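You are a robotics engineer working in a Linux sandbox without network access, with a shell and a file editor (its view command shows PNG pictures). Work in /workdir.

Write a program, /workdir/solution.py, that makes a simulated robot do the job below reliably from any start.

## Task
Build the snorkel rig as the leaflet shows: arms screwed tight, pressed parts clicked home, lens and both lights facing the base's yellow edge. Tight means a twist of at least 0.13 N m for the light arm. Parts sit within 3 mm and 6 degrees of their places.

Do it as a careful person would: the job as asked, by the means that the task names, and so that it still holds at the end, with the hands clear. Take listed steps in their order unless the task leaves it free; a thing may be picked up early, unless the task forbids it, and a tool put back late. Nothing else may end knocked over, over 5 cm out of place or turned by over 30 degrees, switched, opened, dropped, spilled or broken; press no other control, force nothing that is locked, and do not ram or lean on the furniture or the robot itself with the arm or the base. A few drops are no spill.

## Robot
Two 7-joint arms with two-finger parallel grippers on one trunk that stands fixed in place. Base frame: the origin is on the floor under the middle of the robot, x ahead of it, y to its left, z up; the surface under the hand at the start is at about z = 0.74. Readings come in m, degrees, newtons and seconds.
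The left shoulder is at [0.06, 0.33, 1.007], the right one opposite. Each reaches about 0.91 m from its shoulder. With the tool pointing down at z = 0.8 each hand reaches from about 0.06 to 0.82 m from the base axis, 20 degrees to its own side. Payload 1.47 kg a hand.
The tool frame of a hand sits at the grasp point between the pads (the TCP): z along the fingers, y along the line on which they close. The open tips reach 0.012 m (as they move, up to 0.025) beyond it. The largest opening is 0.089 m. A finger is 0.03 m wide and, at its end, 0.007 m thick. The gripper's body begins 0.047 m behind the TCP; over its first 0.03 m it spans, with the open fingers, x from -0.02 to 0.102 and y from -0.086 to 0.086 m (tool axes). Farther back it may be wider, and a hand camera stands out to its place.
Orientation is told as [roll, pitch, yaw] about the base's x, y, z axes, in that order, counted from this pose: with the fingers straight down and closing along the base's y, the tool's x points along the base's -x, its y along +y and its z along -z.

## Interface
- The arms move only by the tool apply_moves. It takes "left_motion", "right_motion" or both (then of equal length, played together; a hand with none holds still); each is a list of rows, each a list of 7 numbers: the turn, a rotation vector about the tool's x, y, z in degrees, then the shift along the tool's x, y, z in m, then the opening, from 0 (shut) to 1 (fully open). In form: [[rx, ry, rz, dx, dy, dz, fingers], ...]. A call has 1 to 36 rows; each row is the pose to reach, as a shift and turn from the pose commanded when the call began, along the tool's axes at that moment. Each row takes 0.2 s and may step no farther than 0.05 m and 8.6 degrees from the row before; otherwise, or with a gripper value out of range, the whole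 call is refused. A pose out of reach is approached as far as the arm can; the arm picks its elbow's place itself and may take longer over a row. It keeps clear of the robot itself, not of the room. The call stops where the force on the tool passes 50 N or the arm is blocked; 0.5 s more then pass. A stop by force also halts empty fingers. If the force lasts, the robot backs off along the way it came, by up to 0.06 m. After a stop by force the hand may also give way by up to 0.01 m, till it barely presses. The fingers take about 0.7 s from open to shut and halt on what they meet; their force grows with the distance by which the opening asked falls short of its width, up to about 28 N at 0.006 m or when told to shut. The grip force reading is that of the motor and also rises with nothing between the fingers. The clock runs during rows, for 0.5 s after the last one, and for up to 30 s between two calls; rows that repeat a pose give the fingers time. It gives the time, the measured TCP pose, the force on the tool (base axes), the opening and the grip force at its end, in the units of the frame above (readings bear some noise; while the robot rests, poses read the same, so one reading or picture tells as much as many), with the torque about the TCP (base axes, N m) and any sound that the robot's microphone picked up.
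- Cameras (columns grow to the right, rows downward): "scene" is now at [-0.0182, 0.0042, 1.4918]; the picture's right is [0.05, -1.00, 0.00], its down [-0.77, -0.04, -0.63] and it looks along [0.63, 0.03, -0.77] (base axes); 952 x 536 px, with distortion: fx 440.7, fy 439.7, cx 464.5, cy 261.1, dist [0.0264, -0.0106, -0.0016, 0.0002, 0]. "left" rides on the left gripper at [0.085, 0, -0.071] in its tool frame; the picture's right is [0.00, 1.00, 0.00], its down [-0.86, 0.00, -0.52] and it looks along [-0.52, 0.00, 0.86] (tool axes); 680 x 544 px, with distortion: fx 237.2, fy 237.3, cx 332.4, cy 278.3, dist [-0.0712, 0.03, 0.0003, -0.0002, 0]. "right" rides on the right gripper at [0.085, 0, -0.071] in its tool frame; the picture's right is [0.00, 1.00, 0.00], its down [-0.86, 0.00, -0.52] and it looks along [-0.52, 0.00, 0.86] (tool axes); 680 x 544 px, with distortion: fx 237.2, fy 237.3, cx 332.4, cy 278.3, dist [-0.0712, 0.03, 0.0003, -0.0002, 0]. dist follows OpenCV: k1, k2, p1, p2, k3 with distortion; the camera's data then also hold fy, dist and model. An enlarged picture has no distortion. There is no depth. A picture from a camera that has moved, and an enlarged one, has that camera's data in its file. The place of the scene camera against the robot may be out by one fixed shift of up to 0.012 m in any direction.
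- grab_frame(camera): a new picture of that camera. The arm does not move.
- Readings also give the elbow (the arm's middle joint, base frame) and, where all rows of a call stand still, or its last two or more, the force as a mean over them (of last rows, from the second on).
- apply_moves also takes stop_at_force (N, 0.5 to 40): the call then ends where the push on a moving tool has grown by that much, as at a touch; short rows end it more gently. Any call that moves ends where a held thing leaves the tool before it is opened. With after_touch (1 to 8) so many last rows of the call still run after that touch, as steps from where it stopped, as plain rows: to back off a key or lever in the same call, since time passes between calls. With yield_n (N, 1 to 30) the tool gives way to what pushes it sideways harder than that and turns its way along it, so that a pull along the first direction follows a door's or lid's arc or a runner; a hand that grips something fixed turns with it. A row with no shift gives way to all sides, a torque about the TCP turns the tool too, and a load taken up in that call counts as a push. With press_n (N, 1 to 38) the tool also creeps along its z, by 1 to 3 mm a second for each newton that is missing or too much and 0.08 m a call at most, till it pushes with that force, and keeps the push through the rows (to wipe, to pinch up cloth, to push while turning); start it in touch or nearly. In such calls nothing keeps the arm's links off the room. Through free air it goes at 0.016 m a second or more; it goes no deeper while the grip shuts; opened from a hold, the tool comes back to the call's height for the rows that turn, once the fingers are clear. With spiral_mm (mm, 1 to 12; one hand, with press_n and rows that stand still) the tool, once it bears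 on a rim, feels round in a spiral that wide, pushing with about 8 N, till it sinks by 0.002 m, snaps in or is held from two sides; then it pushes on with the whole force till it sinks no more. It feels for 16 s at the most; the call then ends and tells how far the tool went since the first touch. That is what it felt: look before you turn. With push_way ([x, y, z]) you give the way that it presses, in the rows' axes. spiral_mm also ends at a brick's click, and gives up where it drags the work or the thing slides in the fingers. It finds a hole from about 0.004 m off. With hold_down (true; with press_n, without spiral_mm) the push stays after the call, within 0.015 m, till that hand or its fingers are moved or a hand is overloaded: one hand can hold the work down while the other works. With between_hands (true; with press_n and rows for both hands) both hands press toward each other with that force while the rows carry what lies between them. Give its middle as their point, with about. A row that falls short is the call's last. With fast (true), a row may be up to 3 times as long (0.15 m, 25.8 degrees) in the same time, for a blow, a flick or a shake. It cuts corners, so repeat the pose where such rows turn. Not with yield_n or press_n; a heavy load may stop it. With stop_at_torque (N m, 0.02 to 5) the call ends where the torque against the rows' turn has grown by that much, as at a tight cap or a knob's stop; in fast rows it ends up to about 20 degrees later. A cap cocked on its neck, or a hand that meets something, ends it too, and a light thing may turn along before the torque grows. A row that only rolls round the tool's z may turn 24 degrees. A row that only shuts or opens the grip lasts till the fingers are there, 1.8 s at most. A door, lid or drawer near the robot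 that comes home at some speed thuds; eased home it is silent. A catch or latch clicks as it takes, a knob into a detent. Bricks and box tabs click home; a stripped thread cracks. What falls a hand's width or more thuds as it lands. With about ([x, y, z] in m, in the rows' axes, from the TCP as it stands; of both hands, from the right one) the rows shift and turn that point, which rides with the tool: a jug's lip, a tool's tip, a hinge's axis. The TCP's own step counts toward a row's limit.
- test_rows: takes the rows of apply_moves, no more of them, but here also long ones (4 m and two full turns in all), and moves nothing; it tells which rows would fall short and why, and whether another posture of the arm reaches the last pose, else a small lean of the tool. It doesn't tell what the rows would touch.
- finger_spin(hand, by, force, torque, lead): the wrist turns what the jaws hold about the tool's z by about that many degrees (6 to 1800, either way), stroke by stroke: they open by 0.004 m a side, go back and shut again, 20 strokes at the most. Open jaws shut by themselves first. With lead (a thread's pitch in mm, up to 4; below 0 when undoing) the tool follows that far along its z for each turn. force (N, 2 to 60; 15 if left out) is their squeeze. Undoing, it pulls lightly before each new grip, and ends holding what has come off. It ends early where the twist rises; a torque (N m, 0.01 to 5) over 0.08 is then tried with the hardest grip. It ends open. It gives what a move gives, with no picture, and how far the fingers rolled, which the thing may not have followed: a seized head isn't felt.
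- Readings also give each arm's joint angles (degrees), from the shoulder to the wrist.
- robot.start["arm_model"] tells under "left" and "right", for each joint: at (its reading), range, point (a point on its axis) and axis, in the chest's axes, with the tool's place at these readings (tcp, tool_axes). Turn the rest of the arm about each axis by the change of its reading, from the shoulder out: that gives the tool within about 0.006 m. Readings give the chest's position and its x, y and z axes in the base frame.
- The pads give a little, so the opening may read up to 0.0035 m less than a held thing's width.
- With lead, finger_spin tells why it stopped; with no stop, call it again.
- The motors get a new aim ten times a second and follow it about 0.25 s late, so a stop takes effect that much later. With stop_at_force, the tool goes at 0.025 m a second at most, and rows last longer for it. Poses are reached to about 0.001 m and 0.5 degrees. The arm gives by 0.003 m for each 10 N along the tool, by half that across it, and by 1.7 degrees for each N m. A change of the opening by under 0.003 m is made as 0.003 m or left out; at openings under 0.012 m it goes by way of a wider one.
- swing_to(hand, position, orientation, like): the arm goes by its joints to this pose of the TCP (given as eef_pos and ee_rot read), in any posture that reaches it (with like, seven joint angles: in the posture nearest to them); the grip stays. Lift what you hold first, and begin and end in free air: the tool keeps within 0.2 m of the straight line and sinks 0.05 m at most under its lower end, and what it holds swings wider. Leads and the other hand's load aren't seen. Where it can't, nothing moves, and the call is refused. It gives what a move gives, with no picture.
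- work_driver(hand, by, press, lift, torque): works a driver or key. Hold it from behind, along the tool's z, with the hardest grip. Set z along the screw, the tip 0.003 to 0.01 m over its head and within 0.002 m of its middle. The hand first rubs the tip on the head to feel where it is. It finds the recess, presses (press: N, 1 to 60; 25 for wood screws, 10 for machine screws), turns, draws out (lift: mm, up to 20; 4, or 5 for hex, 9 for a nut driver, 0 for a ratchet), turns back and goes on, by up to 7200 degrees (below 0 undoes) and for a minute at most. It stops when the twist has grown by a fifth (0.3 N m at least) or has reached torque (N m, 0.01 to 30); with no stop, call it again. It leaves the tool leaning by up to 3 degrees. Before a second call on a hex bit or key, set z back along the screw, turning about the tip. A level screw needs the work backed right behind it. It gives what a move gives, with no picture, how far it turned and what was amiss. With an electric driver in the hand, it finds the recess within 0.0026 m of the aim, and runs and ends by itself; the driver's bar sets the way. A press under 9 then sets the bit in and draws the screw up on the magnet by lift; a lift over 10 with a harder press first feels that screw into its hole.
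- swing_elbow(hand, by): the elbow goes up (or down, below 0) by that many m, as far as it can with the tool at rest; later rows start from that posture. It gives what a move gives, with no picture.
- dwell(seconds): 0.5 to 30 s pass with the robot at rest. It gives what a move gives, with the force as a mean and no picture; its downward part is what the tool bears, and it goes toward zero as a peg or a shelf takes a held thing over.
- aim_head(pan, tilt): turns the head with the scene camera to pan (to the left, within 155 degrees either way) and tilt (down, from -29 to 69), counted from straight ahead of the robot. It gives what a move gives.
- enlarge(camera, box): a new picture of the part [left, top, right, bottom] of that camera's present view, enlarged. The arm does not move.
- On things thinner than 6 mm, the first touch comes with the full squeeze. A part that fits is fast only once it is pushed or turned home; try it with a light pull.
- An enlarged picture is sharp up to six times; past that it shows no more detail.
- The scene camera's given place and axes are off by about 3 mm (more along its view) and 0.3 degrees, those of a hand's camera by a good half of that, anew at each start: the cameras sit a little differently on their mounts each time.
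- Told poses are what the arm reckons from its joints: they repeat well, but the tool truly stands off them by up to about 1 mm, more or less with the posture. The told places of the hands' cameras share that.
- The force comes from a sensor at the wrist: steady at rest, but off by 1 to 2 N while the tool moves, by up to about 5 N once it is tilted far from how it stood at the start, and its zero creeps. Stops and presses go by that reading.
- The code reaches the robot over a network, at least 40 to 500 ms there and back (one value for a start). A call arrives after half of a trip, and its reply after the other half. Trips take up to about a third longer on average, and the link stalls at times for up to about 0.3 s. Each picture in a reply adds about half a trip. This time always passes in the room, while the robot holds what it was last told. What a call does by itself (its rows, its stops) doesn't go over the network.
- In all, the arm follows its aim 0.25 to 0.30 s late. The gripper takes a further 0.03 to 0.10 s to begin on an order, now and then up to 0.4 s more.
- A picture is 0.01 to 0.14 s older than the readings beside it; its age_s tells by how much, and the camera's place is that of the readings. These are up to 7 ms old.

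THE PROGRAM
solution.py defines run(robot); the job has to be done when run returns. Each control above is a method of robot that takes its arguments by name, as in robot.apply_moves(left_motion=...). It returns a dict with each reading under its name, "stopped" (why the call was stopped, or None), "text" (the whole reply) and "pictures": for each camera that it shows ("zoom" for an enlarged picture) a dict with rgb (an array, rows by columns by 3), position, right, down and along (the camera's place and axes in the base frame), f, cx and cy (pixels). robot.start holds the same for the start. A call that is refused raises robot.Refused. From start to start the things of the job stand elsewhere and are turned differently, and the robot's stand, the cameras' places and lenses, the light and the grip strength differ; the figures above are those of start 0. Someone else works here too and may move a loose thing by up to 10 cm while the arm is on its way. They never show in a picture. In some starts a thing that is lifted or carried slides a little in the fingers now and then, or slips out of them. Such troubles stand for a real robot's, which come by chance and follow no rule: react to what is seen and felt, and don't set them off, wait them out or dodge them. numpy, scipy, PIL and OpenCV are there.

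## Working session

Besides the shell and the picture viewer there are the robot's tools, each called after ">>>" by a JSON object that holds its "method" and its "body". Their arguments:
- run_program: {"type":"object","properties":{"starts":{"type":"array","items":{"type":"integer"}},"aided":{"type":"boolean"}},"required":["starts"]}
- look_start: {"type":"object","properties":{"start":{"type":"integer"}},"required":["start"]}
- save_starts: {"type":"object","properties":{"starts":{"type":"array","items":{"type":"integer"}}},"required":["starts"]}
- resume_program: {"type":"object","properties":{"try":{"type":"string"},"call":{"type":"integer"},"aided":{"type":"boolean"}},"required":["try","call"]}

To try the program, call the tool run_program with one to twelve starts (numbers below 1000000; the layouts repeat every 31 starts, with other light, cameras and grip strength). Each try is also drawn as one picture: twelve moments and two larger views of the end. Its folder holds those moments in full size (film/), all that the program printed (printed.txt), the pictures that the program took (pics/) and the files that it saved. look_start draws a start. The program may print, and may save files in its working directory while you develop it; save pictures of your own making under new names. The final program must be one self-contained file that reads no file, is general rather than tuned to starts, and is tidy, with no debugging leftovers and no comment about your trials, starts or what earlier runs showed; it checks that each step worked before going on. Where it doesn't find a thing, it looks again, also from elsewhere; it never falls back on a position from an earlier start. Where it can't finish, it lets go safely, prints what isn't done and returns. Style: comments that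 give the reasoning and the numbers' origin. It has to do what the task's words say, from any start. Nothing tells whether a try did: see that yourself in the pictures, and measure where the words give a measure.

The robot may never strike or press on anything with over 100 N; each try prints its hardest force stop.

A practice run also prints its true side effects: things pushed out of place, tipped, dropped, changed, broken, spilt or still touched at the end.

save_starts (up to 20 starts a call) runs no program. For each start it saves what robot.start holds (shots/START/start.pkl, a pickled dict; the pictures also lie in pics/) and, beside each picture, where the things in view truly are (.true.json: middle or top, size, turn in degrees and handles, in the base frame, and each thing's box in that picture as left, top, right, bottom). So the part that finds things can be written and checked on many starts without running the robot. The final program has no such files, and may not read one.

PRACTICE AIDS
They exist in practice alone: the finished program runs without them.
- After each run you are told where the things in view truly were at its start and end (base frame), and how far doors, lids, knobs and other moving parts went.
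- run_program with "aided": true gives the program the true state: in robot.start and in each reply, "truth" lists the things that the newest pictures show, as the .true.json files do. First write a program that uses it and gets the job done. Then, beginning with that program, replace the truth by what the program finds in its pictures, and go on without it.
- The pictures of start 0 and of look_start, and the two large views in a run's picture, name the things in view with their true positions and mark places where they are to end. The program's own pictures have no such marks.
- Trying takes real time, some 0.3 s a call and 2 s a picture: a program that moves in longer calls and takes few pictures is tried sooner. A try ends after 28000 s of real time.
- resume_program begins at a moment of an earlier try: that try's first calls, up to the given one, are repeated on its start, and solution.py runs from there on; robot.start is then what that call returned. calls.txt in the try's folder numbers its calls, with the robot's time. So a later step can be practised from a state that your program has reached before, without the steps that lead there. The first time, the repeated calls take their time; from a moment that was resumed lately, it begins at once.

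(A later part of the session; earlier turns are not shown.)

```bash
cd /workdir && cat src/00_head.py src/30_hand.py; grep -n '"bar"' -A3 /tmp/src_020/15_parts.py | head -12; cat dev/trace.py
```

```text
import contextlib
import copy
import functools
import itertools
import re

import cv2
import numpy as np
from scipy.spatial import cKDTree
from scipy.spatial.transform import Rotation
# ----------------------------------------------------------------------------------------------
# The hands
# ----------------------------------------------------------------------------------------------

HANGING = np.diag([-1.0, 1.0, -1.0])  # the tool's axes at roll = pitch = yaw = 0
WIDEST = 0.089
MOST_ROWS = 36
HOME_JOINTS = np.array([-140.0, 55, 145, 127, -30, 100, 35])  # elbow up and out, each joint well inside its range
UPPER_ARM = Shape(lambda s: s.rod(95, (-90, 300)), 30.0)  # from the shoulder, as wide as the head sees it
GIVE = np.array([0.15, 0.15, 0.3]) * MM  # for each newton, along the tool's axes, as the robot's description has it
THREAD_LEAD = 1.25  # mm a turn, as on the posts' 8 mm threads
# N m, call by call: well over the 0.13 asked for, and under the 0.22 at which pads of the usual
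# strength slip. The thread's three turns take up the first call; the last two are for a weak grip.
TWISTS = (0.19, 0.19, 0.17, 0.15)


class Trouble(Exception):
    """A move didn't do what it should; the table is looked over and the step is taken up again."""


def tool_axes(yaw, lean=(0.0, 0.0)):
    """The tool turned by yaw about the vertical, then leaned by a level rotation vector (degrees)."""
    return Rotation.from_rotvec([*lean, 0], degrees=True).as_matrix() @ turn(UP, yaw) @ HANGING


def yaw_and_lean(T):
    axis = np.cross(-UP, T[:3, 2])
    lean = unit(axis) * np.degrees(np.arctan2(np.linalg.norm(axis), -T[2, 2]))
    return yaw_of(Rotation.from_rotvec(-lean, degrees=True).as_matrix() @ T[:3, :3] @ HANGING), lean[:2]


class Hand:
    """One arm with its gripper: keeps the readings and turns wanted poses into rows."""

    def __init__(self, robot, name):
        self.robot, self.name = robot, name
        self.side = 1 if name == "left" else -1
        self.shoulder = np.array([0.06, 0.33 * self.side, 1.007])
        self.clicked = False
        self.read(robot.start)
        # The commanded pose. The arm follows it more closely than the readings' noise of 0.3 mm.
        self.aim = self.pose
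        self.unloaded = self.force
        self.fingers = 1.0
        self.held = self.hold = None  # the thing in the jaws, and its pose in the tool's frame
        self.width = self.firmness = None  # of that grasp
        # Out to its own side, where neither the hand nor the arm hides the table from the head.
        self.home = pose((0.32, 0.53 * self.side, 1.1), tool_axes(180 + 40 * self.side))
        self.camera = HandCamera(self)

    def read(self, reply):
        def value(key):
            return np.array(reply[f"{self.name}_{key}"], float)
        axes = Rotation.from_euler("xyz", value("ee_rot"), degrees=True).as_matrix() @ HANGING
        self.pose = pose(value("eef_pos"), axes)
        self.force, self.opening, self.joints = value("wrist_force"), float(value("opening")), value("joint angles")
        self.elbow = value("elbow")
        self.clicked |= bool(re.search("snap|click", str(reply.get("heard"))))
        return reply

    def upper_arm(self):
        return UPPER_ARM, pose(self.shoulder, resting(self.shoulder - self.elbow).T)

    def wrist(self, tcp, along, forearm=None):
        """Where the forearm ends: 0.247 m up the tool and 0.076 m aside, by robot.start["arm_model"].

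        Aside is toward the side that the forearm comes from, which for a stretched arm is the shoulder's.
        """
        axle = tcp - 0.247 * along
        inward = self.shoulder - axle if forearm is None else forearm
        return axle + 0.076 * unit(inward - along * (inward * along).sum(-1, keepdims=True))

    def wrists(self, T):
        """The places where the wrist may be for a tool pose, since the arm picks its elbow's place itself:
        raised, and swung to either side. The links of 0.298 and 0.351 m tell how steep the forearm is."""
        straight = self.wrist(T[:3, 3], T[:3, 2])
        span, inward = np.linalg.norm(self.shoulder - straight), unit(self.shoulder - straight)
        steep = np.arccos(min(1.0, (span ** 2 + 0.351 ** 2 - 0.298 ** 2) / (2 * span * 0.351))) + np.radians(13)
        aside, swing = unit(np.cross(inward, UP)), np.radians([[-40], [0], [40]])
        raised = np.cos(swing) * np.cross(aside, inward) + np.sin(swing) * aside
        return np.vstack([straight, self.wrist(T[:3, 3], T[:3, 2], np.cos(steep) * inward + np.sin(steep) * raised)])

    def effort(self, T, slack=0.0, rolls=True):
        """How awkward tool poses are for this arm: about 0 at ease, 1 near a limit, infinite beyond.

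        Upper arm and forearm make 0.648 m; the last joint ends with the camera toward the forearm.
        """
        tcp, along, camera = T[..., :3, 3], T[..., :3, 2], T[..., :3, 0]
        arm = self.wrist(tcp, along) - self.shoulder
        stretch, arm = np.linalg.norm(arm, axis=-1), unit(arm)
        bend = (arm * along).sum(-1)
        roll = np.degrees(np.arccos(np.clip((unit(arm - along * bend[..., None]) * camera).sum(-1), -1, 1))) * rolls
        beyond = (stretch > 0.644 + slack) | (stretch < 0.17 - slack) | (roll > 150)
        return np.where(beyond, np.inf, np.maximum(0, (stretch - 0.54) / 0.09) ** 2 + (roll / 150) ** 4 + 0.1 * roll / 150)

    def bearing(self, position):
        return np.degrees(np.arctan2(position[1] - self.shoulder[1], position[0] - self.shoulder[0]))

    def roll(self, T):
        """The wrist's turn for a pose, 0 with the camera straight away from the shoulder.

        The last joint ends at 175 degrees either way, so no move may take this through 180.
        """
        return wrapped(yaw_and_lean(T)[0] - self.bearing(T[:3, 3]) - 180)

    def present_roll(self):
        roll = self.roll(self.aim)
        return roll - 360 * np.round((roll - self.side * self.joints[6]) / 360)

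    def steps(self, poses, metres=0.048, degrees=8.0):
        """Poses a row apart along straight lines from the present aim through these poses."""
        here, roll, out = self.aim, self.present_roll(), []
        for there in poses:
            lean, next_lean = yaw_and_lean(here)[1], yaw_and_lean(there)[1]
            next_roll = self.roll(there)
            if abs(wrapped(next_roll - roll)) < 25 and abs(roll + wrapped(next_roll - roll)) < 205:
                next_roll = roll + wrapped(next_roll - roll)
            yaw = roll + self.bearing(here[:3, 3]) + 180
            spin = next_roll + self.bearing(there[:3, 3]) + 180 - yaw
            swing = abs(spin) + np.linalg.norm(next_lean - lean)
            n = int(np.ceil(max(distance(here, there) / metres, swing / degrees, 1)))
            out += [pose(here[:3, 3] + (there[:3, 3] - here[:3, 3]) * t, tool_axes(yaw + spin * t, lean + (next_lean - lean) * t))
                    for t in np.arange(1, n + 1) / n]
            here, roll = there, next_roll
        return out

    def rows(self, poses):
        """Rows for these poses. A turn is counted on past 180 degrees, so that it doesn't go back the long way."""
        rows, last = [], np.zeros(3)
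        for move in (inverse(self.aim) @ T for T in poses):
            vector = Rotation.from_matrix(move[:3, :3]).as_rotvec(degrees=True)
            last = min(vector, vector - 360 * unit(vector), key=lambda v: np.linalg.norm(v - last))
            rows.append([*map(float, last), *map(float, move[:3, 3]), self.fingers])
        return rows

    def reaches(self, poses):
        """Whether the arm, from its present posture, could follow these poses to within 8 mm and 3 degrees."""
        poses = poses[::-1][::-(-len(poses) // MOST_ROWS)][::-1]
        text = self.robot.test_rows(**{f"{self.name}_motion": self.rows(poses)})["text"]
        return all(float(metres) < 0.008 and float(degrees) < 3
                   for metres, degrees in re.findall(r"short by ([\d.]+) m and ([\d.]+) degrees", text))

    def play(self, poses, **options):
        """Plays poses as rows; gives why the arm stopped, or None. Jaws that close right up have lost their part."""
        stopped = None
        for i in range(0, len(poses), MOST_ROWS):
            chunk = poses[i:i + MOST_ROWS]
            stopped = self.read(self.robot.apply_moves(**{f"{self.name}_motion": self.rows(chunk)}, **options))["stopped"]
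            self.aim = self.pose if stopped else chunk[-1]
            if self.held and self.opening < 0.5 * self.width:
                thing, self.held = self.held, None
                hanging = self.pose @ self.hold
                thing.lose(thing.kind.lying(hanging[:3, :3], *carry(hanging, thing.kind.shape.middle)[:2], TABLE_Z))
                raise Trouble(f"the {thing.kind.name} slipped out of the hand")
            if stopped:
                break
        return stopped

    def follow(self, poses):
        """Goes through free air by poses a row apart and comes to rest; tells whether it got there.

        An arm that falls short doesn't stop the call, so only the readings tell. One that meets
        something goes two rows back along its way.
        """
        way = [self.aim, *poses]
        for i in range(0, len(poses), MOST_ROWS - 1):
            stretch = poses[i:i + MOST_ROWS - 1]
            for attempt in itertools.count():
                if self.play([*stretch, stretch[-1]]):
                    reached = np.argmin([distance(T, self.aim) + 0.005 * angle_between(T, self.aim) for T in way])
                    self.play(self.steps([way[max(0, reached - 2)]]))
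                    return False
                if distance(self.pose, self.aim) < 2 * MM and angle_between(self.pose, self.aim) < 1.5:
                    break
                self.aim = self.pose
                stretch = self.steps(stretch[-1:])
                if attempt == 2 or len(stretch) > 4:
                    return False
        return True

    def move(self, *poses, metres=0.048):
        if not self.follow(self.steps(poses, metres)):
            raise Trouble(f"the {self.name} hand didn't get through")

    def feel(self, by, metres=0.002, force=4):
        """Shifts straight by a vector till the hand touches something; tells whether it did.

        A stop comes 0.25 s late, so at 2 mm a row a touch of 4 N peaks at some 12 N.
        """
        start, n = self.aim, max(1, int(np.ceil(np.linalg.norm(by) / metres)))
        stopped = self.play([shifted(start, by * t) for t in np.arange(1, n + 1) / n], stop_at_force=force)
        if stopped and "row's line" in stopped:
            self.aim = shifted(start, unit(by) * (unit(by) @ (self.pose - start)[:3, 3]))
        return bool(stopped)

    def grope(self, by, metres):
        """As feel, but a touch counts only if it comes again, since the force reading jitters on the move."""
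        goal = self.aim[:3, 3] + by
        for attempt in range(4):
            before = self.aim
            if not self.feel(goal - before[:3, 3], 0.002 if attempt % 2 else metres):
                return False
            if attempt and distance(before, self.aim) < 1.2 * MM:
                break
        return True

    def load(self):
        return self.force - self.unloaded

    def bear(self, push):
        """One step toward pushing straight down with this force.

        A plain push would also shove sideways by half as much, since the arm gives unevenly.
        """
        axes = self.aim[:3, :3]
        self.play([shifted(self.aim, axes @ (GIVE * ((self.load() - push * UP) @ axes)))] * 2)

    def set_opening(self, width):
        fingers = float(np.clip(width / WIDEST, 0, 1))
        if fingers != self.fingers or abs(width - self.opening) > 3 * MM:
            self.fingers = fingers
            self.play([self.aim])

    def swing_home(self):
        """Goes home by the joints, which also undoes a posture that has drifted toward their limits."""
        angles = Rotation.from_matrix(self.home[:3, :3] @ HANGING).as_euler("xyz", degrees=True)
        with contextlib.suppress(self.robot.Refused):
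            self.read(self.robot.swing_to(hand=self.name, position=self.home[:3, 3].tolist(),
                                          orientation=angles.tolist(), like=HOME_JOINTS.tolist()))
            self.aim = self.pose
        if distance(self.aim, self.home) > 0.02:
            self.move(self.home)

    def spin(self, degrees, twist):
        """Turns what the jaws hold on its thread by up to so many degrees; gives whether it came tight, and how far it went."""
        reply = self.read(self.robot.finger_spin(hand=self.name, by=degrees, lead=np.copysign(THREAD_LEAD, degrees),
                                                 torque=twist))
        self.aim = self.pose
        return "torque" in str(reply["stopped"]), reply.get("fingers rolled", 0)
279:    Kind("bar", bar_shape, "steel", 1, 180, usual=(-Z, turn(X, 16) @ -Z), stable=[-Z], askew=True,
280-         pinches=[(Y, (-15, 15), (-14, 14), (0, 8)), (X, (-4.9, 4.9), (0, 0), (8, 17))]),
281-    Kind("camera", camera_shape, "white", fallen=BLOCK_SIDES, flips=(X, Y, Z),
282-         pinches=[(axis, (-31, 31), (-15, 15), (0, 52)) for axis in (Y, X)]),
--
326:    bar = Seat("bar", (0, 0, 95.5), 18.5, 25, mouths=[(x, 0, 18.5) for x in posts])
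327-    arms = [Seat("arm", (x, 0, 104), 10, 25, fixing="screw", lean=0.5) for x in posts]
328-    return [
329-        housing,
# ---- dev tracing (never part of the final file)
import pickle as _pk, time as _tm, traceback as _tb, os as _os
from PIL import Image as _Im, ImageDraw as _Dr
_LOG=open('log.txt','w'); _S=dict(t=0,n=0,calls=0,b=None,v=0); _os.makedirs('ov',exist_ok=True); _os.makedirs('cases',exist_ok=True)
np.set_printoptions(suppress=True,linewidth=250)
def say(*a): print(f"[{_S['t']:.0f}s c{_S['calls']}]",*a,file=_LOG,flush=True)
def mm(v): return np.round(np.asarray(v)*1e3,1)
def fp(T): return 'None' if T is None else f"{mm(T[:3,3])}y{yaw_of(T):.1f}l{lean_of(T):.1f}"
def ft(T): y,l=yaw_and_lean(T); return f"{mm(T[:3,3]).round().astype(int)}y{y:.0f}l{np.round(l).astype(int)}"
def fd(A,B,about=None): d=offset_from(A,B,B[:3,3] if about is None else about); return f"d{mm(d[3:])}r{np.degrees(d[:3]).round(1)}"
_NAMES={'rig base':'base','white dive camera':'camera','anti-fog cartridge':'cartridge','dive filter':'filter','bridge bar':'bar','blue grip':'grip','orange float':'float','dive housing':'housing','housing lid':'lid','bubble level':'level','light arm':'arm','dive light':'light'}
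class _Robot:
    def __init__(s,r): s._r=r
    def __getattr__(s,k):
        f=getattr(s._r,k)
        if k in('start','Refused'): return f
        def g(**kw):
            _S['calls']+=1
            try: r=f(**kw)
            except s._r.Refused as x: say('REFUSED',k,str(x)[:200]); raise
            _S['text']=r.get('text',''); _S['t']=r.get('clock',_S['t']) or _S['t']
            if 'truth' in r: _S['truth']=r['truth']
            if k in('apply_moves','finger_spin','swing_to','dwell'):
                h=kw.get('hand') or ('left' if 'left_motion' in kw else 'right'); o={a:b for a,b in kw.items() if not a.endswith('_motion') and a not in('position','orientation','like','hand','push_way','stop_at_force')}
                extra={a:b for a,b in r.items() if not a.startswith(('left','right','chest','head','truth','pictures','text','clock','stopped'))}
                st=r['stopped']; st='FORCE' if st and 'as much as was asked' in st and k=='apply_moves' else st
                if o or (st and st!='FORCE') or extra or k=='finger_spin' or _S.get('tool') is not None:
                    at=fd(pose(r[h+'_eef_pos'],_S['tool'][:3,:3]),_S['tool']).split('r')[0] if _S.get('tool') is not None else mm(r[h+'_eef_pos'])
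                    say(f"   {k[:5]} {h[0]} {o or ''} {at} F{r[h+'_wrist_force']} Tz{r[h+'_wrist_torque'][2]} w{r[h+'_opening']*1e3:.1f} {st or ''} {extra or ''}")
            return r
        return g
def _draw(view,things,tag,zone=None):
    im=_Im.fromarray((view.rgb*1.4).clip(0,255).astype('uint8')); d=_Dr.Draw(im)
    for i,(s,T) in enumerate(things):
        p,a,w,o=view.edges_of(s,T,[*things[:i],*things[i+1:]])
        for (u,v),oo in zip(view.project(p),o): d.rectangle([u,v,u+1,v+1] if view.size[0]<900 else [u,v,u,v],fill=(0,255,255) if oo.any() else (255,0,255))
    _S['n']+=1; d.text((4,16),f"{_S['n']} {tag}",fill=(255,255,0)); im.save(f"ov/{_S['n']:03d}_{tag}.jpg",quality=88); return f"#{_S['n']}"
def _pv(v): return dict(png=cv2.imencode('.png',v.rgb)[1],pose=v.pose,f=v.focal[1],c=v.centre)
def _case(tag,b,hand,views,**k):
    _pk.dump(dict(tag=tag,views=[_pv(v) for v in views],things=[(t.kind.name,t.loose,t.seat) for t in b.things],rim=b.rim,truth=_S.get('truth',[]),
        hand=hand and dict(name=hand.name,aim=hand.aim,pose=hand.pose,opening=hand.opening,hold=hand.hold,held=hand.held and b.things.index(hand.held),width=hand.width,rgb=hand.camera.table_rgb,on_tool=hand.camera.on_tool),**k),open(f"cases/{_S['n']:03d}_{tag}.pkl",'wb'))
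def _wrap(cls,name,before=None,after=None):
    if not hasattr(cls,name): return
    f=getattr(cls,name)
    def g(self,*a,**k):
        c=before(self,*a) if before else None; err=r=None
        try: r=f(self,*a,**k); return r
        except Trouble as e: err=e; raise
        except Exception as e:
            if name in('fill','set_up','park'): say('EXC',_tb.format_exc()[-700:]); print('EXC',repr(e)[:100])
            err=e; raise
        finally:
            try: after and after(self,c,r,err,*a)
            except Exception: say('trace error',_tb.format_exc()[-300:])
    setattr(cls,name,g)
def _truth_err(kind,T):
    c=[t for t in _S.get('truth',[]) if _NAMES.get(t['name'])==kind.name]
    if not c or T is None: return ''
    h=carry(T,kind.shape.hull); m=(h.min(0)+h.max(0))/2 if _S.get('bbox') else carry(T,kind.shape.middle); t=min(c,key=lambda t:np.linalg.norm(m-t['centre']))
    return f"err{mm(m-t['centre'])}"+(f"y{wrapped(yaw_of(T)-t['yaw'],kind.period):.0f}" if kind.period and t['tilt']<20 else '')+f"t{t['tilt']}/{lean_of(T):.0f}" if np.linalg.norm(m-t['centre'])<.04 else ''
_sc=Finder.score
def _score(s,kind,T,*a):
    r=_sc(s,kind,T,*a); _S['sc'].append((r[0],T,s.view,r[1])); return r
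Finder.score=_score; _S['sc']=[]
_fit=fit
def fit(views,things,known,reach=3*MM,others=(),prior=None,zone=None):
    r=_fit(views,things,known,reach,others,prior,zone); _S['fit']=(views,things,prior,r); _S['mets'].append(r[1]); return r
_S['mets']=[]
def _reset(x=None): _S['sc']=[]; _S['mets']=[]; return x
def _a_pin(s,c,r,e,finder,thing,radius):
    k,T=thing.kind,thing.pose; h=_S['hand']
    say('LOW inspect' if r<.62 else 'inspect',k.name,h.name[0],fp(T) if radius>.02 else '',fd(T,c,carry(c,k.shape.middle)),round(r,2),f'n{len(thing.views)}',_truth_err(k,T),_draw(finder.view,[(k.shape,T)],'in_'+k.name))
    _case('in_'+k.name,s,h,[finder.view],index=s.things.index(thing),before=c,T=T)
def _a_hold(s,c,r,e,hand,*a):
    k=hand.held.kind; T=hand.aim@hand.hold; sc=[x[0] for x in _S['sc']]; vs=_S['fit'][0]
    say('SLID hold' if r else 'hold',k.name,f'w{hand.opening*1e3:.1f}',fd(hand.hold,c,np.array([0,0,.019])),np.round([sc[0],max(sc[1:])] if len(sc)>1 else sc,2),_truth_err(k,T),e or '',_draw(vs[0],[(k.shape,T)],'hold_'+k.name))
    _case('hold_'+k.name,s.bench,hand,vs,before=c)
def _a_rig(s,c,r,e,vs,others):
    b=s.bench; m=_S['mets']; say('LOW rig' if max(m)<.5 else 'rig',fd(b.base.pose,c),f'met{max(m):.2f}/{len(m)}',_truth_err(b.base.kind,b.base.pose),e or '',_draw(vs[0],[b.base.body,*b.riders(b.base,b.base.pose),*others],'rig')); _S['wide']=vs
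def _a_sight(s,c,r,e,hand,seat):
    if e: return
    vs,th,nom,(T,met)=_S['fit']; rc=seat.receiver.thing if seat.receiver else s.bench.base
    say('LOW mouth' if met<.45 else 'mouth',rc.kind.name,fd(T,nom,seat.zone(s.bench)[0].mean(0)),f'met{met:.2f}',*[_draw(v,[(rc.kind.shape,T),(hand.held.kind.shape,hand.aim@hand.hold)]+s.bench.bodies(rc),'mouth_'+seat.kind.name) for v in vs])
    _case('sight_'+seat.kind.name,s.bench,hand,_S['wide'],zone=seat.zone(s.bench),receiver=s.bench.things.index(rc))
def _a_verify(s,c,r,e,hand,thing,seat,felt=False):
    k=thing.kind; sc,T,v,ins=_S['sc'][0]; vs=_S['fit'][0]
    if len(vs)>1: say('LOW second look',np.round([x[0] for x in _S['sc']],2),_draw(vs[0],[(k.shape,T)],'ver2_'+k.name))
    if thing.loose is not None: T=thing.loose
    say('verify' if seat.thing and sc>.5 else 'LOW verify',k.name,'seated' if seat.thing else 'loose' if thing.loose is not None else 'absent',fd(inverse(s.bench.base.pose)@T,seat.place,carry(seat.place,k.shape.middle)),np.round([sc,max(x[0] for x in _S['sc']),ins],2),_truth_err(k,T),e or '',_draw(v,[(k.shape,T)],'ver_'+k.name))
    _case('ver_'+k.name,s.bench,hand,[v],index=s.bench.things.index(thing),T=T)
def _a_route(s,c,r,e,bench,hands,thing,seat,holder=None,*a):
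    L=_S.get('links')
    if holder and s.found and len(L)==1: return
    say('route' if s.found and len(L)==2 and seat else 'ROUTE',thing.kind.name,'held' if holder else '',f'{_tm.process_time()-c:.1f}s',' '.join(f"{hands[h].name[0]}{lean_of(s.poses[p]@s.tools[g]@pose(rotation=HANGING)):.0f}({s.cost[p,h,g]:.1f})d{1e3*s.firmness[g]:.0f}w{s.widths[g]*1e3:.0f}" for p,h,g in L) if s.found else 'NONE')
def _a_seek(s,c,r,e,finder,things,rounds):
    if not things or _S.get('pin'): return
    out=[]
    for t,b in zip(things,c[1]):
        sc=finder.rating(t.kind,t.pose,s.bodies(t)) if t.pose is not None else 0
        if len(things)<8 or sc<.65: out.append(f"{t.kind.name}:{sc:.2f}"+('' if len(things)>=8 or t.pose is None else ' kept' if t.pose is b else f' {fp(t.pose)}'+('' if b is None else f' moved{distance(b,t.pose)*1e3:.0f}')+' '+_truth_err(t.kind,t.pose)))
    say('SEEK','far' if rounds is FROM_AFAR else 'near',f'{_tm.process_time()-c[0]:.0f}s',*out,_draw(finder.view,s.bodies(),'survey'))
    _case('survey',s,None,[finder.view],missing=[s.things.index(t) for t in things])
def _tool(T): _S['tool']=T
def _set(k,v): _S[k]=v
_wrap(Builder,'study',lambda s,t:say('STUDY',t.kind.name))
_wrap(Builder,'note_strays',None,lambda s,*a:s.bench.strays and say('strays',[(len(p),mm(p.mean(0)).round().tolist()) for p in s.bench.strays[:5]]))
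_wrap(Builder,'examine',lambda s,h,*a:_set('hand',h))
_wrap(Bench,'pin_down',lambda s,f,t,*a:(_set('pin',1),_reset(t.pose))[1],lambda *a:(_set('pin',0),_a_pin(*a)))
_wrap(Builder,'measure_hold',lambda s,h,*a:_reset(h.hold),_a_hold)
_wrap(Builder,'locate_rig',lambda s,*a:_reset(s.bench.base.pose),_a_rig)
_wrap(Builder,'sight',None,_a_sight)
_wrap(Builder,'verify',lambda *a:_reset(),_a_verify)
_wrap(Builder,'drive',lambda s,h,seat,level:_tool(pose((*h.aim[:2,3],level),h.aim[:3,:3])),lambda s,c,r,e,*a:(_tool(None),r is False and say('STUCK')))
_wrap(Builder,'let_go',lambda *a:_tool(None))
_wrap(Builder,'hunt',lambda s,t,*a:say('HUNT',t.kind.name))
_wrap(Builder,'fill',lambda s,seat:say('=====',seat.kind.name,mm(seat.place[:3,3]),f'cpu{_tm.process_time():.0f}'),lambda s,c,r,e,seat:(_tool(None),e and say('TROUBLE',e)))
_wrap(Builder,'travel',lambda s,*a:_S['t'],lambda s,c,r,e,h,goal,*a:say('go' if r else 'NOGO',h.name[0],ft(goal),f"{_S['t']-c:.0f}s",'' if r else f"q{h.joints.round().astype(int)} at {ft(h.pose)} {e or ''}"))
_wrap(Hand,'reaches',None,lambda s,c,r,e,*a:r or say('UNREACH',_S.get('text','')[:300]))
_wrap(Hand,'follow',None,lambda s,c,r,e,poses:r is False and say('SHORT',s.name[0],ft(s.pose),'for',ft(poses[-1]),s.joints.round().astype(int)))
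_wrap(Hand,'swing_home',lambda s:(s.joints,_S['t']),lambda s,c,r,e:say('swing',s.name[0],c[0].round().astype(int),s.joints.round().astype(int),f"{_S['t']-c[1]:.0f}s",e or ''))
_wrap(Builder,'set_up',None,lambda s,c,r,e:say('set up',e or '',f"met{max(_S['mets'][-81:]):.2f}",*[t.kind.name+_truth_err(t.kind,t.pose)[3:].split(']')[0] for t in s.bench.placed() if _truth_err(t.kind,t.pose)]))
_wrap(Route,'chain',None,lambda s,c,r,e,*a:_set('links',r))
_wrap(Route,'__init__',lambda *a:_tm.process_time(),_a_route)
_wrap(Bench,'seek',lambda s,f,things,*a:(_tm.process_time(),[t.pose for t in things]),_a_seek)
_wrap(HandCamera,'calibrate',lambda s:s.on_tool,lambda s,c,r,e,*a:say('mount',s.name,fd(s.on_tool,c),round(r,2)))
def _fk(m,q):
    T=pose((0,0,1.007)); pts=[]
    for p,ax,at,a in zip(np.array(m['point']),np.array(m['axis']),m['at'],q):
        pts.append(carry(T,p)); R=turn(ax,a-at); T=T@pose(p-R@p,R)
    return np.array(pts)
def _near(s,c,r,e,*a):
    b=_S['b']
    if b is None or b.bench.rim is None or b.bench.base.pose is None or distance(s.pose,s.home)<.03: return
    P=_fk(b.robot.start['arm_model'][s.name] if 'arm_model' in b.robot.start else None,s.joints); W=P[4]; miss=np.linalg.norm(s.wrists(s.pose)-W,axis=1).min()
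    cl=b.bench.cloud(); way=P[3]-W; t=np.clip((cl-W)@way/(way@way),0,1)[:,None]; gap=np.linalg.norm(cl-W-t*way,axis=1).min()
    key=(round(miss*100),round(gap*100))
    if (miss>.03 or gap<.078) and key!=_S.get('key'): _S['key']=key; say('NEAR',s.name[0],f'wrist off {miss*1e3:.0f} gap {gap*1e3:.0f}',ft(s.pose),s.joints.round().astype(int))
_wrap(Hand,'follow',None,_near)
_wrap(Builder,'build',lambda s:_set('b',s))
_wrap(Builder,'park',None,None)
_run=run
def run(robot):
    try: _run(_Robot(robot))
    except Exception: say('EXC',_tb.format_exc()); print('EXC',_tb.format_exc()[-200:])
    say('END',f'cpu{_tm.process_time():.0f}')
_wrap(Bench,'check_heading',lambda s,*a:_reset(s.base.pose),lambda s,c,r,e,*a:(s.base.pose is not c or len(_S['mets'])>1) and say('HEADING',fd(s.base.pose,c),np.round([_S['mets'][0],max(_S['mets'])],2),_truth_err(s.base.kind,s.base.pose)))
_wrap(Builder,'peck',lambda *a:say('PECK'))
```

```bash
cd /workdir && ls; ls runs 2>/dev/null | tail -8; cat dev/lg; grep -l PECK -r */028*/log.txt 2>/dev/null
```

```text
dev
pics
runs
shots
solution.py
src
start0
024_start62
025_start62
026_start62
027_start62
028_start64
028_start65
028_start66
028_start67
#!/bin/bash
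# lg RUN
grep -v "text: \[\]" /workdir/runs/$1/log.txt | grep -v "route.*held.* [lr][0-9]*([0-9.]*)d[0-9]*w[0-9]*$" | sed 's/stopped in row [0-9]* ([a-z]* hand)://; s/; the commanded.*//; s/  */ /g; s/\[ /[/g; s/\. / /g; s/\.\]/]/g; s/-0\([] ]\)/0\1/g; s/^\[\([0-9]*\)s c\([0-9]*\)\]/\1c\2/' | cut -c1-${W:-220}
runs/028_start64/log.txt
runs/028_start65/log.txt
runs/028_start66/log.txt
runs/028_start67/log.txt
```

```bash
cd /workdir && W=150 dev/lg 028_start64 | awk '/===== light/{f=1} f' | head -70
```

```text
1071c435 ===== light [-100 0 207.5] cpu219
1076c437 route light 0.2s l48(2.2)d16w62 l30(2.5)d16w62
1083c440 NEAR l wrist off 77 gap 149 [802 382 807]y163l[-15 -46] [-53 75 59 85 -85 14 19]
1083c440 go l [800 383 808]y163l[-15 -46] 7s 
1083c441 inspect light l [879.2 357.1 752.5]y-18.4l80.1 d[-2.6 0.8 1.2]r[0 -2 -0.8] 0.95 n1 #106
1087c442 NEAR l wrist off 80 gap 127 [811 379 792]y162l[-16 -48] [-50 78 57 82 -87 11 18]
1090c444 inspect light l d[0 0 0]r[0 0 -0.1] 0.88 n2 #107
1102c449 go l [606 186 1021]y93l[30 2] 6s 
1102c452 hold light w61.9 d[-0.3 -0.5 1.3]r[-0.3 0 0.2] [0.8 0.85] #108
1102c452 rig d[0.1 0 1 ]r[0.1 0 0.1] met0.79/7 err[0 0.2 0.4]y0t0/0 #109
1102c452 mouth arm d[0.3 0.6 -0.2]r[0 0 0] met0.91 #110
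1109c454 apply l d[0.9 -0.1 11.2] F[-0.1, 0.5, 0.4] Tz0.0 w61.9 FORCE 
1110c455 apply l d[0.9 -0.1 11.2] F[0.1, 0.6, 0.3] Tz0.02 w61.9 
1112c456 apply l d[0.8 -0.1 11.2] F[0.1, 0.7, 0.4] Tz0.02 w61.9 FORCE 
1112c456 PECK
1114c457 apply l d[2.8 0 13.4] F[-0.4, 0.2, -0.8] Tz0.01 w61.9 
1115c458 apply l d[2.9 -0.3 11.1] F[-0.8, 0.7, 4.5] Tz0.01 w61.9 
1116c459 apply l d[1.9 1.2 13 ] F[-0.1, 0.4, -0.8] Tz0.02 w61.9 
1118c460 apply l d[2 0.7 11.4] F[0.0, 0.3, 0.5] Tz0.01 w61.9 FORCE 
1120c461 apply l d[-0.6 1.8 12.7] F[-0.3, 0.3, -0.7] Tz0.01 w61.9 
1122c462 apply l d[-0.4 1.4 11.1] F[-0.1, 0.5, 0.6] Tz0.02 w61.9 FORCE 
1123c463 apply l d[-1.6 -0.5 13.6] F[-0.2, 0.4, -0.8] Tz0.02 w61.9 
1124c464 apply l d[-1.6 -0.7 11.3] F[-1.0, 0.6, 3.5] Tz0.01 w61.9 
1126c465 apply l d[-0.4 -2.3 13 ] F[-0.4, 0.5, -0.7] Tz0.01 w61.9 
1127c466 apply l d[-0.9 -2.4 11.2] F[-0.8, 0.8, 3.6] Tz0.0 w61.9 
1129c467 apply l d[1.8 -2.5 13.5] F[-0.3, 0.4, -0.9] Tz0.01 w61.9 
1130c468 apply l d[1.8 -2.3 11.5] F[-0.7, 0.7, 3.8] Tz0.02 w61.9 
1132c469 apply l d[4.1 1.1 13.3] F[-0.4, 0.3, -0.7] Tz0.0 w61.9 
1133c470 apply l d[4.1 0.9 11.3] F[-0.6, 0.6, 3.8] Tz0.02 w61.9 
1134c471 apply l d[1 3 13.1] F[-0.3, 0.2, -0.7] Tz0.01 w61.9 
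1136c472 apply l d[1.2 3 11.4] F[-0.8, 0.5, 3.5] Tz0.01 w61.9 
1138c473 apply l d[-2.1 1.3 13.5] F[-0.2, 0.3, -0.8] Tz0.02 w61.9 
1139c474 apply l d[-2.2 0.7 11.4] F[-0.9, 0.6, 3.8] Tz0.01 w61.9 
1140c475 apply l d[-1.9 -1.7 13.5] F[-0.4, 0.3, -0.6] Tz0.0 w61.9 
1142c476 apply l d[-1.7 -2.5 11.2] F[-0.9, 0.9, 3.7] Tz0.03 w61.9 
1143c477 apply l d[1.3 -4.7 13.3] F[-0.5, 0.4, -0.6] Tz0.0 w61.9 
1145c478 apply l d[1.4 -4.8 9.9] F[0.1, -0.4, 0.9] Tz0.0 w61.9 
1147c479 apply l d[2 -5.3 1.8] F[0.9, -0.4, 1.3] Tz-0.01 w61.9 FORCE 
1148c480 apply l d[1.5 -5.2 1.9] F[1.9, -1.5, 1.9] Tz-0.03 w61.9 
1150c481 apply l d[1.9 -5.2 1.8] F[1.3, -0.9, 5.2] Tz0.0 w61.9 
1151c482 apply l d[1.9 -5.2 1.5] F[-0.2, -1.3, 11.5] Tz-0.01 w61.9 
1152c483 apply l d[2 -5.3 0.4] F[0.3, -1.6, 15.0] Tz0.01 w61.9 {'heard': 'snap'}
1154c484 apply l d[2.1 -5.3 0.4] F[-0.7, -0.2, 8.7] Tz0.01 w61.9 
1157c487 verify light seated d[-5.8 -1.6 0.9]r[-0.4 -0.3 0.6] [0.94 0.94 1 ] #111
1157c487 ===== light [100 0 207.5] cpu226
1163c489 HEADING d[0 0 0]r[0 0 0] [0.43 0.62] err[2 -5.1 0.4]y0t0/0
1163c489 ROUTE light 0.5s l3(0.5)d16w62 l0(0.6)d16w62 r40(1.4)d16w62 r40(2.4)d16w62
1176c493 go l [589 536 833]y-131l[-2 -3] 13s 
1176c494 inspect light l [577 512.2 750.8]y-124.3l80.1 d[1.6 1.4 -2.2]r[1.5 3.3 4.8] 0.96 n1 err[0.3 1.1 -0.3]t80/80 #112
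1176c494 ROUTE light 0.5s l0(0.5)d16w62 l0(0.6)d16w62 r40(1.4)d16w62 r40(2.4)d16w62
1180c496 go l [594 535 831]y-126l[0 0] 5s 
1180c497 inspect light l [577.1 512 750.3]y-127.2l80.0 d[0.1 -0.2 -0.4]r[-0.2 -0.5 0 ] 0.93 n2 err[0.3 1 -0.7]t80/80 #113
1185c500 inspect light l d[0.1 0.2 0.7]r[0.2 0.4 -0.2] 0.94 n3 err[0.4 1.2 -0.1]t80/80 #114
1191c503 ROUTE light held 0.5s l0(0.6)d16w62 r40(1.4)d16w62 r40(2.4)d16w62
1197c505 go l [400 94 796]y90l[0 0] 6s 
1197c506 hold light w61.9 d[-0.2 -0.1 0 ]r[0 -0.4 0.1] [0.96] err[0.1 0.2 0.4]t80/80 #115
1208c513 inspect light l d[-0.3 0.6 0 ]r[0.1 0.1 -0.1] 0.97 n1 err[-0.3 0.6 0.3]t80/80 #116
1208c513 route light 0.2s r40(1.4)d16w62 r40(2.4)d16w62
1223c518 go r [400 45 815]y-90l[40 0] 15s 
1223c519 inspect light r [399.8 122.1 752.5]y90.9l79.8 d[-0.2 -0.9 1.1]r[-0.3 -0.4 -0.3] 0.84 n2 err[-0.6 -0.2 1.5]t80/80 #117
1230c520 NEAR r wrist off 67 gap 227 [400 56 802]y-90l[40 0] [-41 78 75 131 -89 31 -2]
1232c522 inspect light r d[0.2 0.7 -1 ]r[0.3 0.3 0.3] 0.87 n3 err[-0.3 0.5 0.5]t80/80 #118
1242c527 apply r [415.7 75.2 922.5] F[-0.2, 0.3, 0.2] Tz-0.04 w0.0 the held thing left the tool
1242c527 NEAR r wrist off 33 gap 241 [416 75 922]y-103l[40 0] [-42 74 92 128 -71 42 5]
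1242c527 NOGO r [618 -23 1021]y93l[40 2] 3s q[-42 74 92 128 -71 42 5] at [416 75 922]y-103l[40 0] the light slipped out of the hand
1242c527 TROUBLE the light slipped out of the hand
1242c527 ===== light [100 0 207.5] cpu244
1247c533 SEEK far 1s light:0.84 [392.4 1 784.9]y-102.7l168.7 err[-3.9 0.4 0.7]t169/169 #119
1247c533 HEADING d[0 0 0]r[0 0 0] [0.34 0.37] err[2 -5.1 0.4]y0t0/0
1247c533 STUDY light
```

```bash
cd /workdir && cat dev/x_miss.py; for s in 65 66 67; do W=110 dev/lg 028_start$s | awk '/===== light/{f=1} f' | grep -v "NEAR\|inspect\|route\|ROUTE\| go " | awk '/PECK/{n=0} {print}' | grep -v "13\.[0-9]\]\|13 \]\|12\.[5-9]\]" | head -48; echo; done
```

```text
# dev only: aims the lights some mm off their pegs
_sight0=Builder.sight; _M=dict(n=0)
def _sight(s,hand,seat):
    r=_sight0(s,hand,seat)
    if seat.aimed and not r:
        _M['n']+=1; a=_M['n']*137.+sum(s.robot.start['left_joint angles']); rc=seat.receiver.thing
        rc.seat=shifted(rc.seat,turn(UP,a)@X*(2.4+_M['n']%2)*MM)
    return r
Builder.sight=_sight
1133c505 ===== light [-100 0 207.5] cpu238
1138c507 HEADING d[0 0 0]r[0 0 0] [0.59 0.59] err[-0.3 -0.4 -1.2]y-0t0/0
1175c523 hold light w61.9 d[0.7 -0.2 0.6]r[0.3 -0.6 0.2] [0.89] #124
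1175c523 rig d[0.2 -0.3 0.9]r[-0.2 0.1 0.3] met0.68/7 err[0 -0.6 -0.2]y0t0/0 #125
1175c523 mouth arm d[0.4 0.3 0 ]r[0 0 0] met0.79 #126
1182c525 apply l d[-0.4 -0.3 10.9] F[0.6, 0.3, -0.3] Tz-0.02 w61.9 FORCE 
1183c526 apply l d[-0.4 -0.3 10.9] F[0.6, 0.2, -0.2] Tz-0.03 w61.9 
1185c527 apply l d[-0.6 -0.3 10.9] F[0.5, 0.5, -0.4] Tz-0.02 w61.9 FORCE 
1185c527 PECK
1186c528 apply l d[1.3 -0.4 12.4] F[0.5, -0.2, -1.9] Tz0.02 w61.9 
1188c529 apply l d[1.6 -0.4 10.7] F[0.5, -0.1, -0.3] Tz0.0 w61.9 FORCE 
1191c531 apply l d[0.7 1.8 10.9] F[0.3, 0.1, -0.3] Tz-0.01 w61.9 FORCE 
1194c533 apply l d[-1.5 2.1 11 ] F[0.2, 0.4, -0.6] Tz-0.03 w61.9 FORCE 
1197c535 apply l d[-2.5 -0.1 9.8] F[-1.1, 1.0, 3.1] Tz0.01 w61.9 
1199c536 apply l d[-3.1 -0.2 9.1] F[0.5, -0.1, -1.8] Tz0.01 w61.9 FORCE 
1199c536 STUCK
1202c542 hold light w61.9 d[0.1 0 -0.1]r[0.2 0 0.2] [0.89] #127
1202c542 rig d[0.2 0.2 0.1]r[0 0 0.2] met0.55/7 err[0.1 -0.4 -0.1]y0t0/0 #128
1202c542 mouth arm d[1.5 0.1 0 ]r[0 0 0] met0.55 #129
1211c544 apply l d[-0.4 -1.1 1.1] F[0.6, -2.1, 0.1] Tz-0.03 w61.9 FORCE 
1212c545 apply l d[-0.5 -1.5 1 ] F[0.4, -2.3, 1.9] Tz-0.02 w61.9 
1213c546 apply l d[0 -1.9 0.9] F[-2.6, -0.6, 6.3] Tz0.0 w61.9 
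1214c547 apply l d[-0.1 -1.9 0.8] F[-2.8, -0.2, 9.3] Tz0.01 w61.9 
1217c549 apply l d[-0.1 -2.1 -0.3] F[-5.4, -0.2, 16.5] Tz0.0 w61.9 {'heard': 'snap'}
1218c550 apply l d[-0.2 -1.9 -0.2] F[3.0, -2.8, 7.6] Tz-0.04 w61.9 
1222c553 verify light seated d[-1.6 -1.3 0.4]r[-0.2 0.3 0.3] [0.93 0.93 1 ] #130
1222c553 ===== light [100 0 207.5] cpu258
1225c555 HEADING d[0 0 0]r[0 0 0] [0.59 0.6 ] err[-0.2 -1.5 -0.1]y0t0/0
1261c573 hold light w61.9 d[0 -0.1 0 ]r[0.1 0 -0.1] [0.94] err[1.1 0 1.3]t80/80 #134
1303c596 hold light w61.9 d[-0.4 0 -0.1]r[-0.3 0 -0.3] [0.84 0.84] err[0.5 0.6 0.1]y-0t0/0 #138
1303c596 rig d[0.5 0.7 -0.2]r[-0.1 -0.1 -0.3] met0.68/7 err[0.2 -0.7 -0.3]y0t0/0 #139
1303c596 mouth arm d[0.4 0.5 0 ]r[0 0 0] met0.81 #140
1312c598 apply r d[-1.1 -0.6 11 ] F[0.8, 1.5, 0.0] Tz-0.17 w61.9 FORCE 
1313c599 apply r d[-1.1 -0.6 11 ] F[0.8, 1.8, -0.1] Tz-0.21 w61.9 
1314c600 apply r d[-1.3 -0.5 11 ] F[0.9, 1.1, 0.3] Tz-0.17 w61.9 FORCE 
1314c600 PECK
1318c602 apply r d[1.1 -0.7 11 ] F[0.9, 1.7, 0.0] Tz-0.17 w61.9 FORCE 
1320c604 apply r d[-0.1 1.6 9 ] F[0.2, 3.1, 2.0] Tz-0.16 w61.9 
1323c605 apply r d[-0.2 2.1 1.4] F[0.5, 2.2, 1.1] Tz-0.13 w61.9 FORCE 
1324c606 apply r d[-0.3 1.8 1.4] F[-0.4, 4.1, 1.9] Tz-0.15 w61.9 
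1325c607 apply r d[-0.1 2.1 1.3] F[-0.4, 1.6, 5.3] Tz-0.16 w61.9 
1326c608 apply r d[-0.2 2 1.2] F[-1.6, 1.2, 10.2] Tz-0.16 w61.9 
1328c609 apply r d[-0.1 2.3 1 ] F[-1.2, 0.2, 14.9] Tz-0.2 w61.9 
1329c610 apply r d[-0.4 2.6 0 ] F[-2.8, -1.8, 18.7] Tz-0.19 w61.9 {'heard': 'snap'}
1330c611 apply r d[-0.4 2.2 0 ] F[0.6, 4.3, 9.7] Tz-0.16 w61.9 
1334c614 verify light seated d[-0.9 1.5 0.6]r[0 -0.7 -0.4] [0.93 0.93 1 ] err[0.7 0.9 0.4]y-0t0/1 #141
1343c616 END cpu274

1132c493 ===== light [-100 0 207.5] cpu214
1166c508 hold light w62.1 d[0 0 -0.1]r[-0.2 -0.4 0 ] [0.95] #120
1216c530 SLID hold light w62.1 d[1.9 0 3.4]r[-0.4 0 -0.5] [0.57 0.94] #124
1216c530 rig d[-0.2 -0.6 -1.1]r[0.2 0 -0.4] met0.79/7 err[-1 -0.4 -0.4]y0t0/0 #125
1216c530 mouth arm d[0.3 0.8 -0.2]r[0 0 0] met0.83 #126
1222c535 hold light w62.1 d[-0.1 0 0.1]r[0 0.1 -0.1] [0.95] #127
1222c535 rig d[0.1 -0.9 0.6]r[-0.1 0 0.1] met0.83/7 err[-0.9 -1.2 0.1]y0t0/0 #128
1222c535 mouth arm d[0.3 0.9 -0.2]r[0 0 0] met0.81 #129
1229c537 apply r d[-0.1 0.7 10.7] F[-0.4, -0.8, 1.2] Tz-0.03 w62.1 FORCE 
1230c538 apply r d[-0.1 0.7 10.7] F[-0.5, -0.8, 0.9] Tz-0.04 w62.1 
1232c539 apply r d[-0.2 0.5 10.7] F[-0.4, -0.5, 1.2] Tz-0.03 w62.1 FORCE 
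1232c539 PECK
1235c541 apply r d[1.6 0.4 10.7] F[-0.6, -1.2, 4.5] Tz0.0 w62.1 
1238c543 apply r d[0.5 2.2 10.6] F[0.5, 0.5, 4.5] Tz-0.01 w62.1 
1240c545 apply r d[-1.4 2.2 10.8] F[-0.8, -1.4, 4.4] Tz-0.01 w62.1 
1242c546 apply r d[-2.6 -0.1 12.4] F[-0.3, -0.3, -0.5] Tz-0.03 w62.1 
1243c547 apply r d[-2.1 0.2 10.9] F[-0.9, -1.2, 4.6] Tz-0.03 w62.1 
1246c549 apply r d[-0.6 -2 9.7] F[1.6, 0.0, 3.3] Tz-0.04 w62.1 
1247c550 apply r d[0.6 -2.2 12.3] F[-0.3, -0.7, -0.4] Tz-0.01 w62.1 
1249c551 apply r d[0.8 -2.1 8.8] F[-0.5, -1.0, 1.2] Tz-0.01 w62.1 
1251c552 apply r d[0.7 -2.4 1.5] F[-0.8, -1.2, 7.4] Tz0.0 w62.1 
1252c553 apply r d[0.7 -2.4 1.5] F[-1.2, -1.9, 7.2] Tz-0.03 w62.1 
1253c554 apply r d[0.8 -2.4 1.5] F[-1.8, -4.0, 8.7] Tz0.01 w62.1 
1254c555 apply r d[0.8 -2.4 1.4] F[-2.4, -4.6, 11.0] Tz0.0 w62.1 
1256c556 apply r d[0.6 -2.5 1.3] F[-1.4, -4.4, 14.2] Tz0.01 w62.1 
1257c557 apply r d[0.5 -2.6 1.1] F[-1.7, -5.1, 17.8] Tz0.0 w62.1 
1258c558 apply r d[0.7 -2.6 0 ] F[-3.0, -7.1, 20.0] Tz-0.01 w62.1 {'heard': 'snap'}
1263c562 verify light seated d[-3.6 -0.6 -0.4]r[-0.2 0.5 -0.6] [0.92 0.92 1 ] #130
1263c562 ===== light [100 0 207.5] cpu241
1302c583 hold light w62.1 d[0.5 0 0.2]r[-0.1 -0.1 0.3] [0.92] err[0.5 1.1 1.3]y-0t1/0 #134
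1302c583 rig d[0.9 4.3 0.7]r[-0.1 -0.1 0.2] met0.74/7 err[0.6 0.8 0.9]y0t0/0 #135
1302c583 mouth arm d[0.5 -0.7 -0.2]r[0 0 0] met0.84 #136
1311c585 apply r d[0.2 0.6 9.4] F[0.0, 0.5, -0.2] Tz0.0 w62.1 FORCE 
1312c586 apply r d[0.3 0.3 9.7] F[-0.1, -0.5, 0.5] Tz0.0 w62.1 
1314c587 apply r d[0.5 1.3 8 ] F[1.5, 1.8, 1.6] Tz-0.02 w62.1 FORCE 
1316c588 apply r d[0.5 1.2 8 ] F[1.5, 2.0, 1.1] Tz-0.01 w62.1 
1317c589 apply r d[0.5 1.1 8 ] F[-0.3, 0.3, 0.5] Tz-0.01 w62.1 FORCE 
1317c589 PECK
1319c590 apply r d[2.3 0.7 9.2] F[-0.8, -0.2, 0.2] Tz0.0 w62.1 
1320c591 apply r d[1.4 1.9 7.5] F[-2.0, 1.0, -0.5] Tz0.01 w62.1 FORCE 
1322c592 apply r d[1.6 2.9 11 ] F[-0.7, -0.4, -0.4] Tz-0.03 w62.1 
1323c593 apply r d[1.4 3 7.9] F[-0.9, -1.3, 3.4] Tz0.03 w62.1 
1324c594 apply r d[-0.7 2.7 10.7] F[-0.4, -0.9, -0.6] Tz-0.01 w62.1 
1326c595 apply r d[-0.2 2.6 8 ] F[1.8, -0.7, 3.1] Tz0.0 w62.1 
1327c596 apply r d[-2.2 0.7 10.9] F[-0.4, -0.9, -0.4] Tz-0.01 w62.1 
1329c597 apply r d[-2 0.7 9.9] F[-0.3, -0.7, 0.9] Tz-0.01 w62.1 FORCE 
1330c598 apply r d[-1 -1.2 10.1] F[-0.6, -0.7, 0.9] Tz0.01 w62.1 
1332c599 apply r d[-1 -1.4 10.1] F[-0.3, -0.8, 1.3] Tz0.0 w62.1 FORCE 

859c402 ===== light [-100 0 207.5] cpu142
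886c419 hold light w62.0 d[-0.2 0 -0.2]r[-0.2 0 -0.2] [0.93] err[0.8 -0.2 -0.8]y0t1/0 #98
886c419 rig d[1 0.7 -0.2]r[0 -0.1 -0.2] met0.81/7 err[0 0.2 -1.1]y-0t0/0 #99
886c419 mouth arm d[0.7 -0.1 -0.1]r[0 0 0] met0.83 #100
892c421 apply l d[-0.3 -0.1 11.2] F[0.0, -0.2, 1.2] Tz0.03 w62.0 FORCE 
893c422 apply l d[-0.3 -0.1 11.2] F[0.1, -0.4, 1.2] Tz0.04 w62.0 
895c423 apply l d[-0.6 -0.1 11.2] F[0.0, 0.5, 1.5] Tz-0.01 w62.0 FORCE 
895c423 PECK
897c425 apply l d[2.1 0 11.4] F[0.2, 0.8, 4.9] Tz0.02 w62.0 
900c427 apply l d[1.2 1 11.2] F[0.8, -0.5, 1.2] Tz0.05 w62.0 FORCE 
902c429 apply l d[-1.2 1.3 11.3] F[-0.4, 0.9, 4.9] Tz0.02 w62.0 
905c431 apply l d[-2.7 -1.3 9.4] F[-0.5, -1.6, 2.2] Tz-0.01 w62.0 
907c432 apply l d[-3 -1.6 1.5] F[0.1, -1.2, 8.0] Tz-0.03 w62.0 
908c433 apply l d[-3 -1.6 1.5] F[0.0, -1.3, 8.1] Tz-0.03 w62.0 
909c434 apply l d[-2.9 -1.7 1.5] F[-1.2, -0.4, 9.7] Tz0.0 w62.0 
910c435 apply l d[-2.8 -1.8 1.4] F[-2.0, 0.3, 12.4] Tz0.02 w62.0 
911c436 apply l d[-2.8 -2 1.3] F[-2.0, 1.5, 16.5] Tz0.03 w62.0 
912c437 apply l d[-2.8 -2.2 0.3] F[-3.8, 2.8, 18.8] Tz0.02 w62.0 {'heard': 'snap'}
913c438 apply l d[-2.9 -1.8 0.4] F[1.0, -2.7, 12.0] Tz-0.02 w62.0 
916c441 verify light seated d[-3.4 -2.4 0.6]r[-0.3 -0.4 0.3] [0.95 0.95 1 ] err[-0.1 1.2 0 ]y0t0/0 #101
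916c441 ===== light [100 0 207.5] cpu147
951c460 hold light w62.0 d[0 0 0.1]r[0 -0.1 0.2] [0.98] #105
992c480 hold light w62.0 d[0.2 -0.1 0.4]r[-0.5 0 -0.1] [0.91] #109
992c480 rig d[1.9 4.2 1.1]r[0.4 0.4 0 ] met0.73/7 err[-0.7 2.5 0 ]y-0t0/0 #110
992c480 mouth arm d[0.2 -0.2 -0.1]r[0 0 0] met0.83 #111
999c482 apply l d[0.6 -0.5 9.4] F[0.9, 0.4, 0.3] Tz-0.02 w62.0 FORCE 
1000c483 apply l d[0.2 -0.7 9.6] F[1.0, -0.1, 0.1] Tz0.02 w62.0 
1001c484 apply l d[1.3 -1.2 8.2] F[1.3, -0.1, 1.2] Tz0.0 w62.0 FORCE 
1002c485 apply l d[1.1 -0.9 8.2] F[2.9, -1.9, 1.4] Tz-0.03 w62.0 
1004c486 apply l d[1.2 -1.1 8.1] F[1.1, 0.2, 1.6] Tz-0.01 w62.0 FORCE 
1004c486 PECK
1005c487 apply l d[2.7 -0.9 9.9] F[-0.2, 0.2, 0.0] Tz-0.02 w62.0 
1006c488 apply l d[2 -1 5.3] F[-0.7, -1.9, 0.3] Tz-0.02 w62.0 
1008c489 apply l d[2.1 -1.5 0.9] F[-0.9, 1.1, 6.9] Tz-0.01 w62.0 
1009c490 apply l d[2.1 -1.3 0.9] F[-0.1, -0.9, 6.4] Tz-0.02 w62.0 
1010c491 apply l d[2.1 -1.5 0.8] F[-1.9, 0.9, 10.3] Tz-0.03 w62.0 
1011c492 apply l d[2.1 -1.5 0.8] F[-1.8, 1.3, 12.1] Tz-0.02 w62.0 
1012c493 apply l d[2 -1.5 0.6] F[-3.3, 4.0, 17.9] Tz0.0 w62.0 
1013c494 apply l d[1.9 -1.5 -0.4] F[-3.5, 5.4, 22.3] Tz0.03 w62.0 {'heard': 'snap'}
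1014c495 apply l d[1.9 -1.1 -0.4] F[0.0, -2.5, 9.4] Tz0.0 w62.0 
1017c498 verify light seated d[2.5 -0.9 -0.9]r[0 -0.3 -0.3] [0.95 0.95 1 ] #112
1025c499 END cpu171
```

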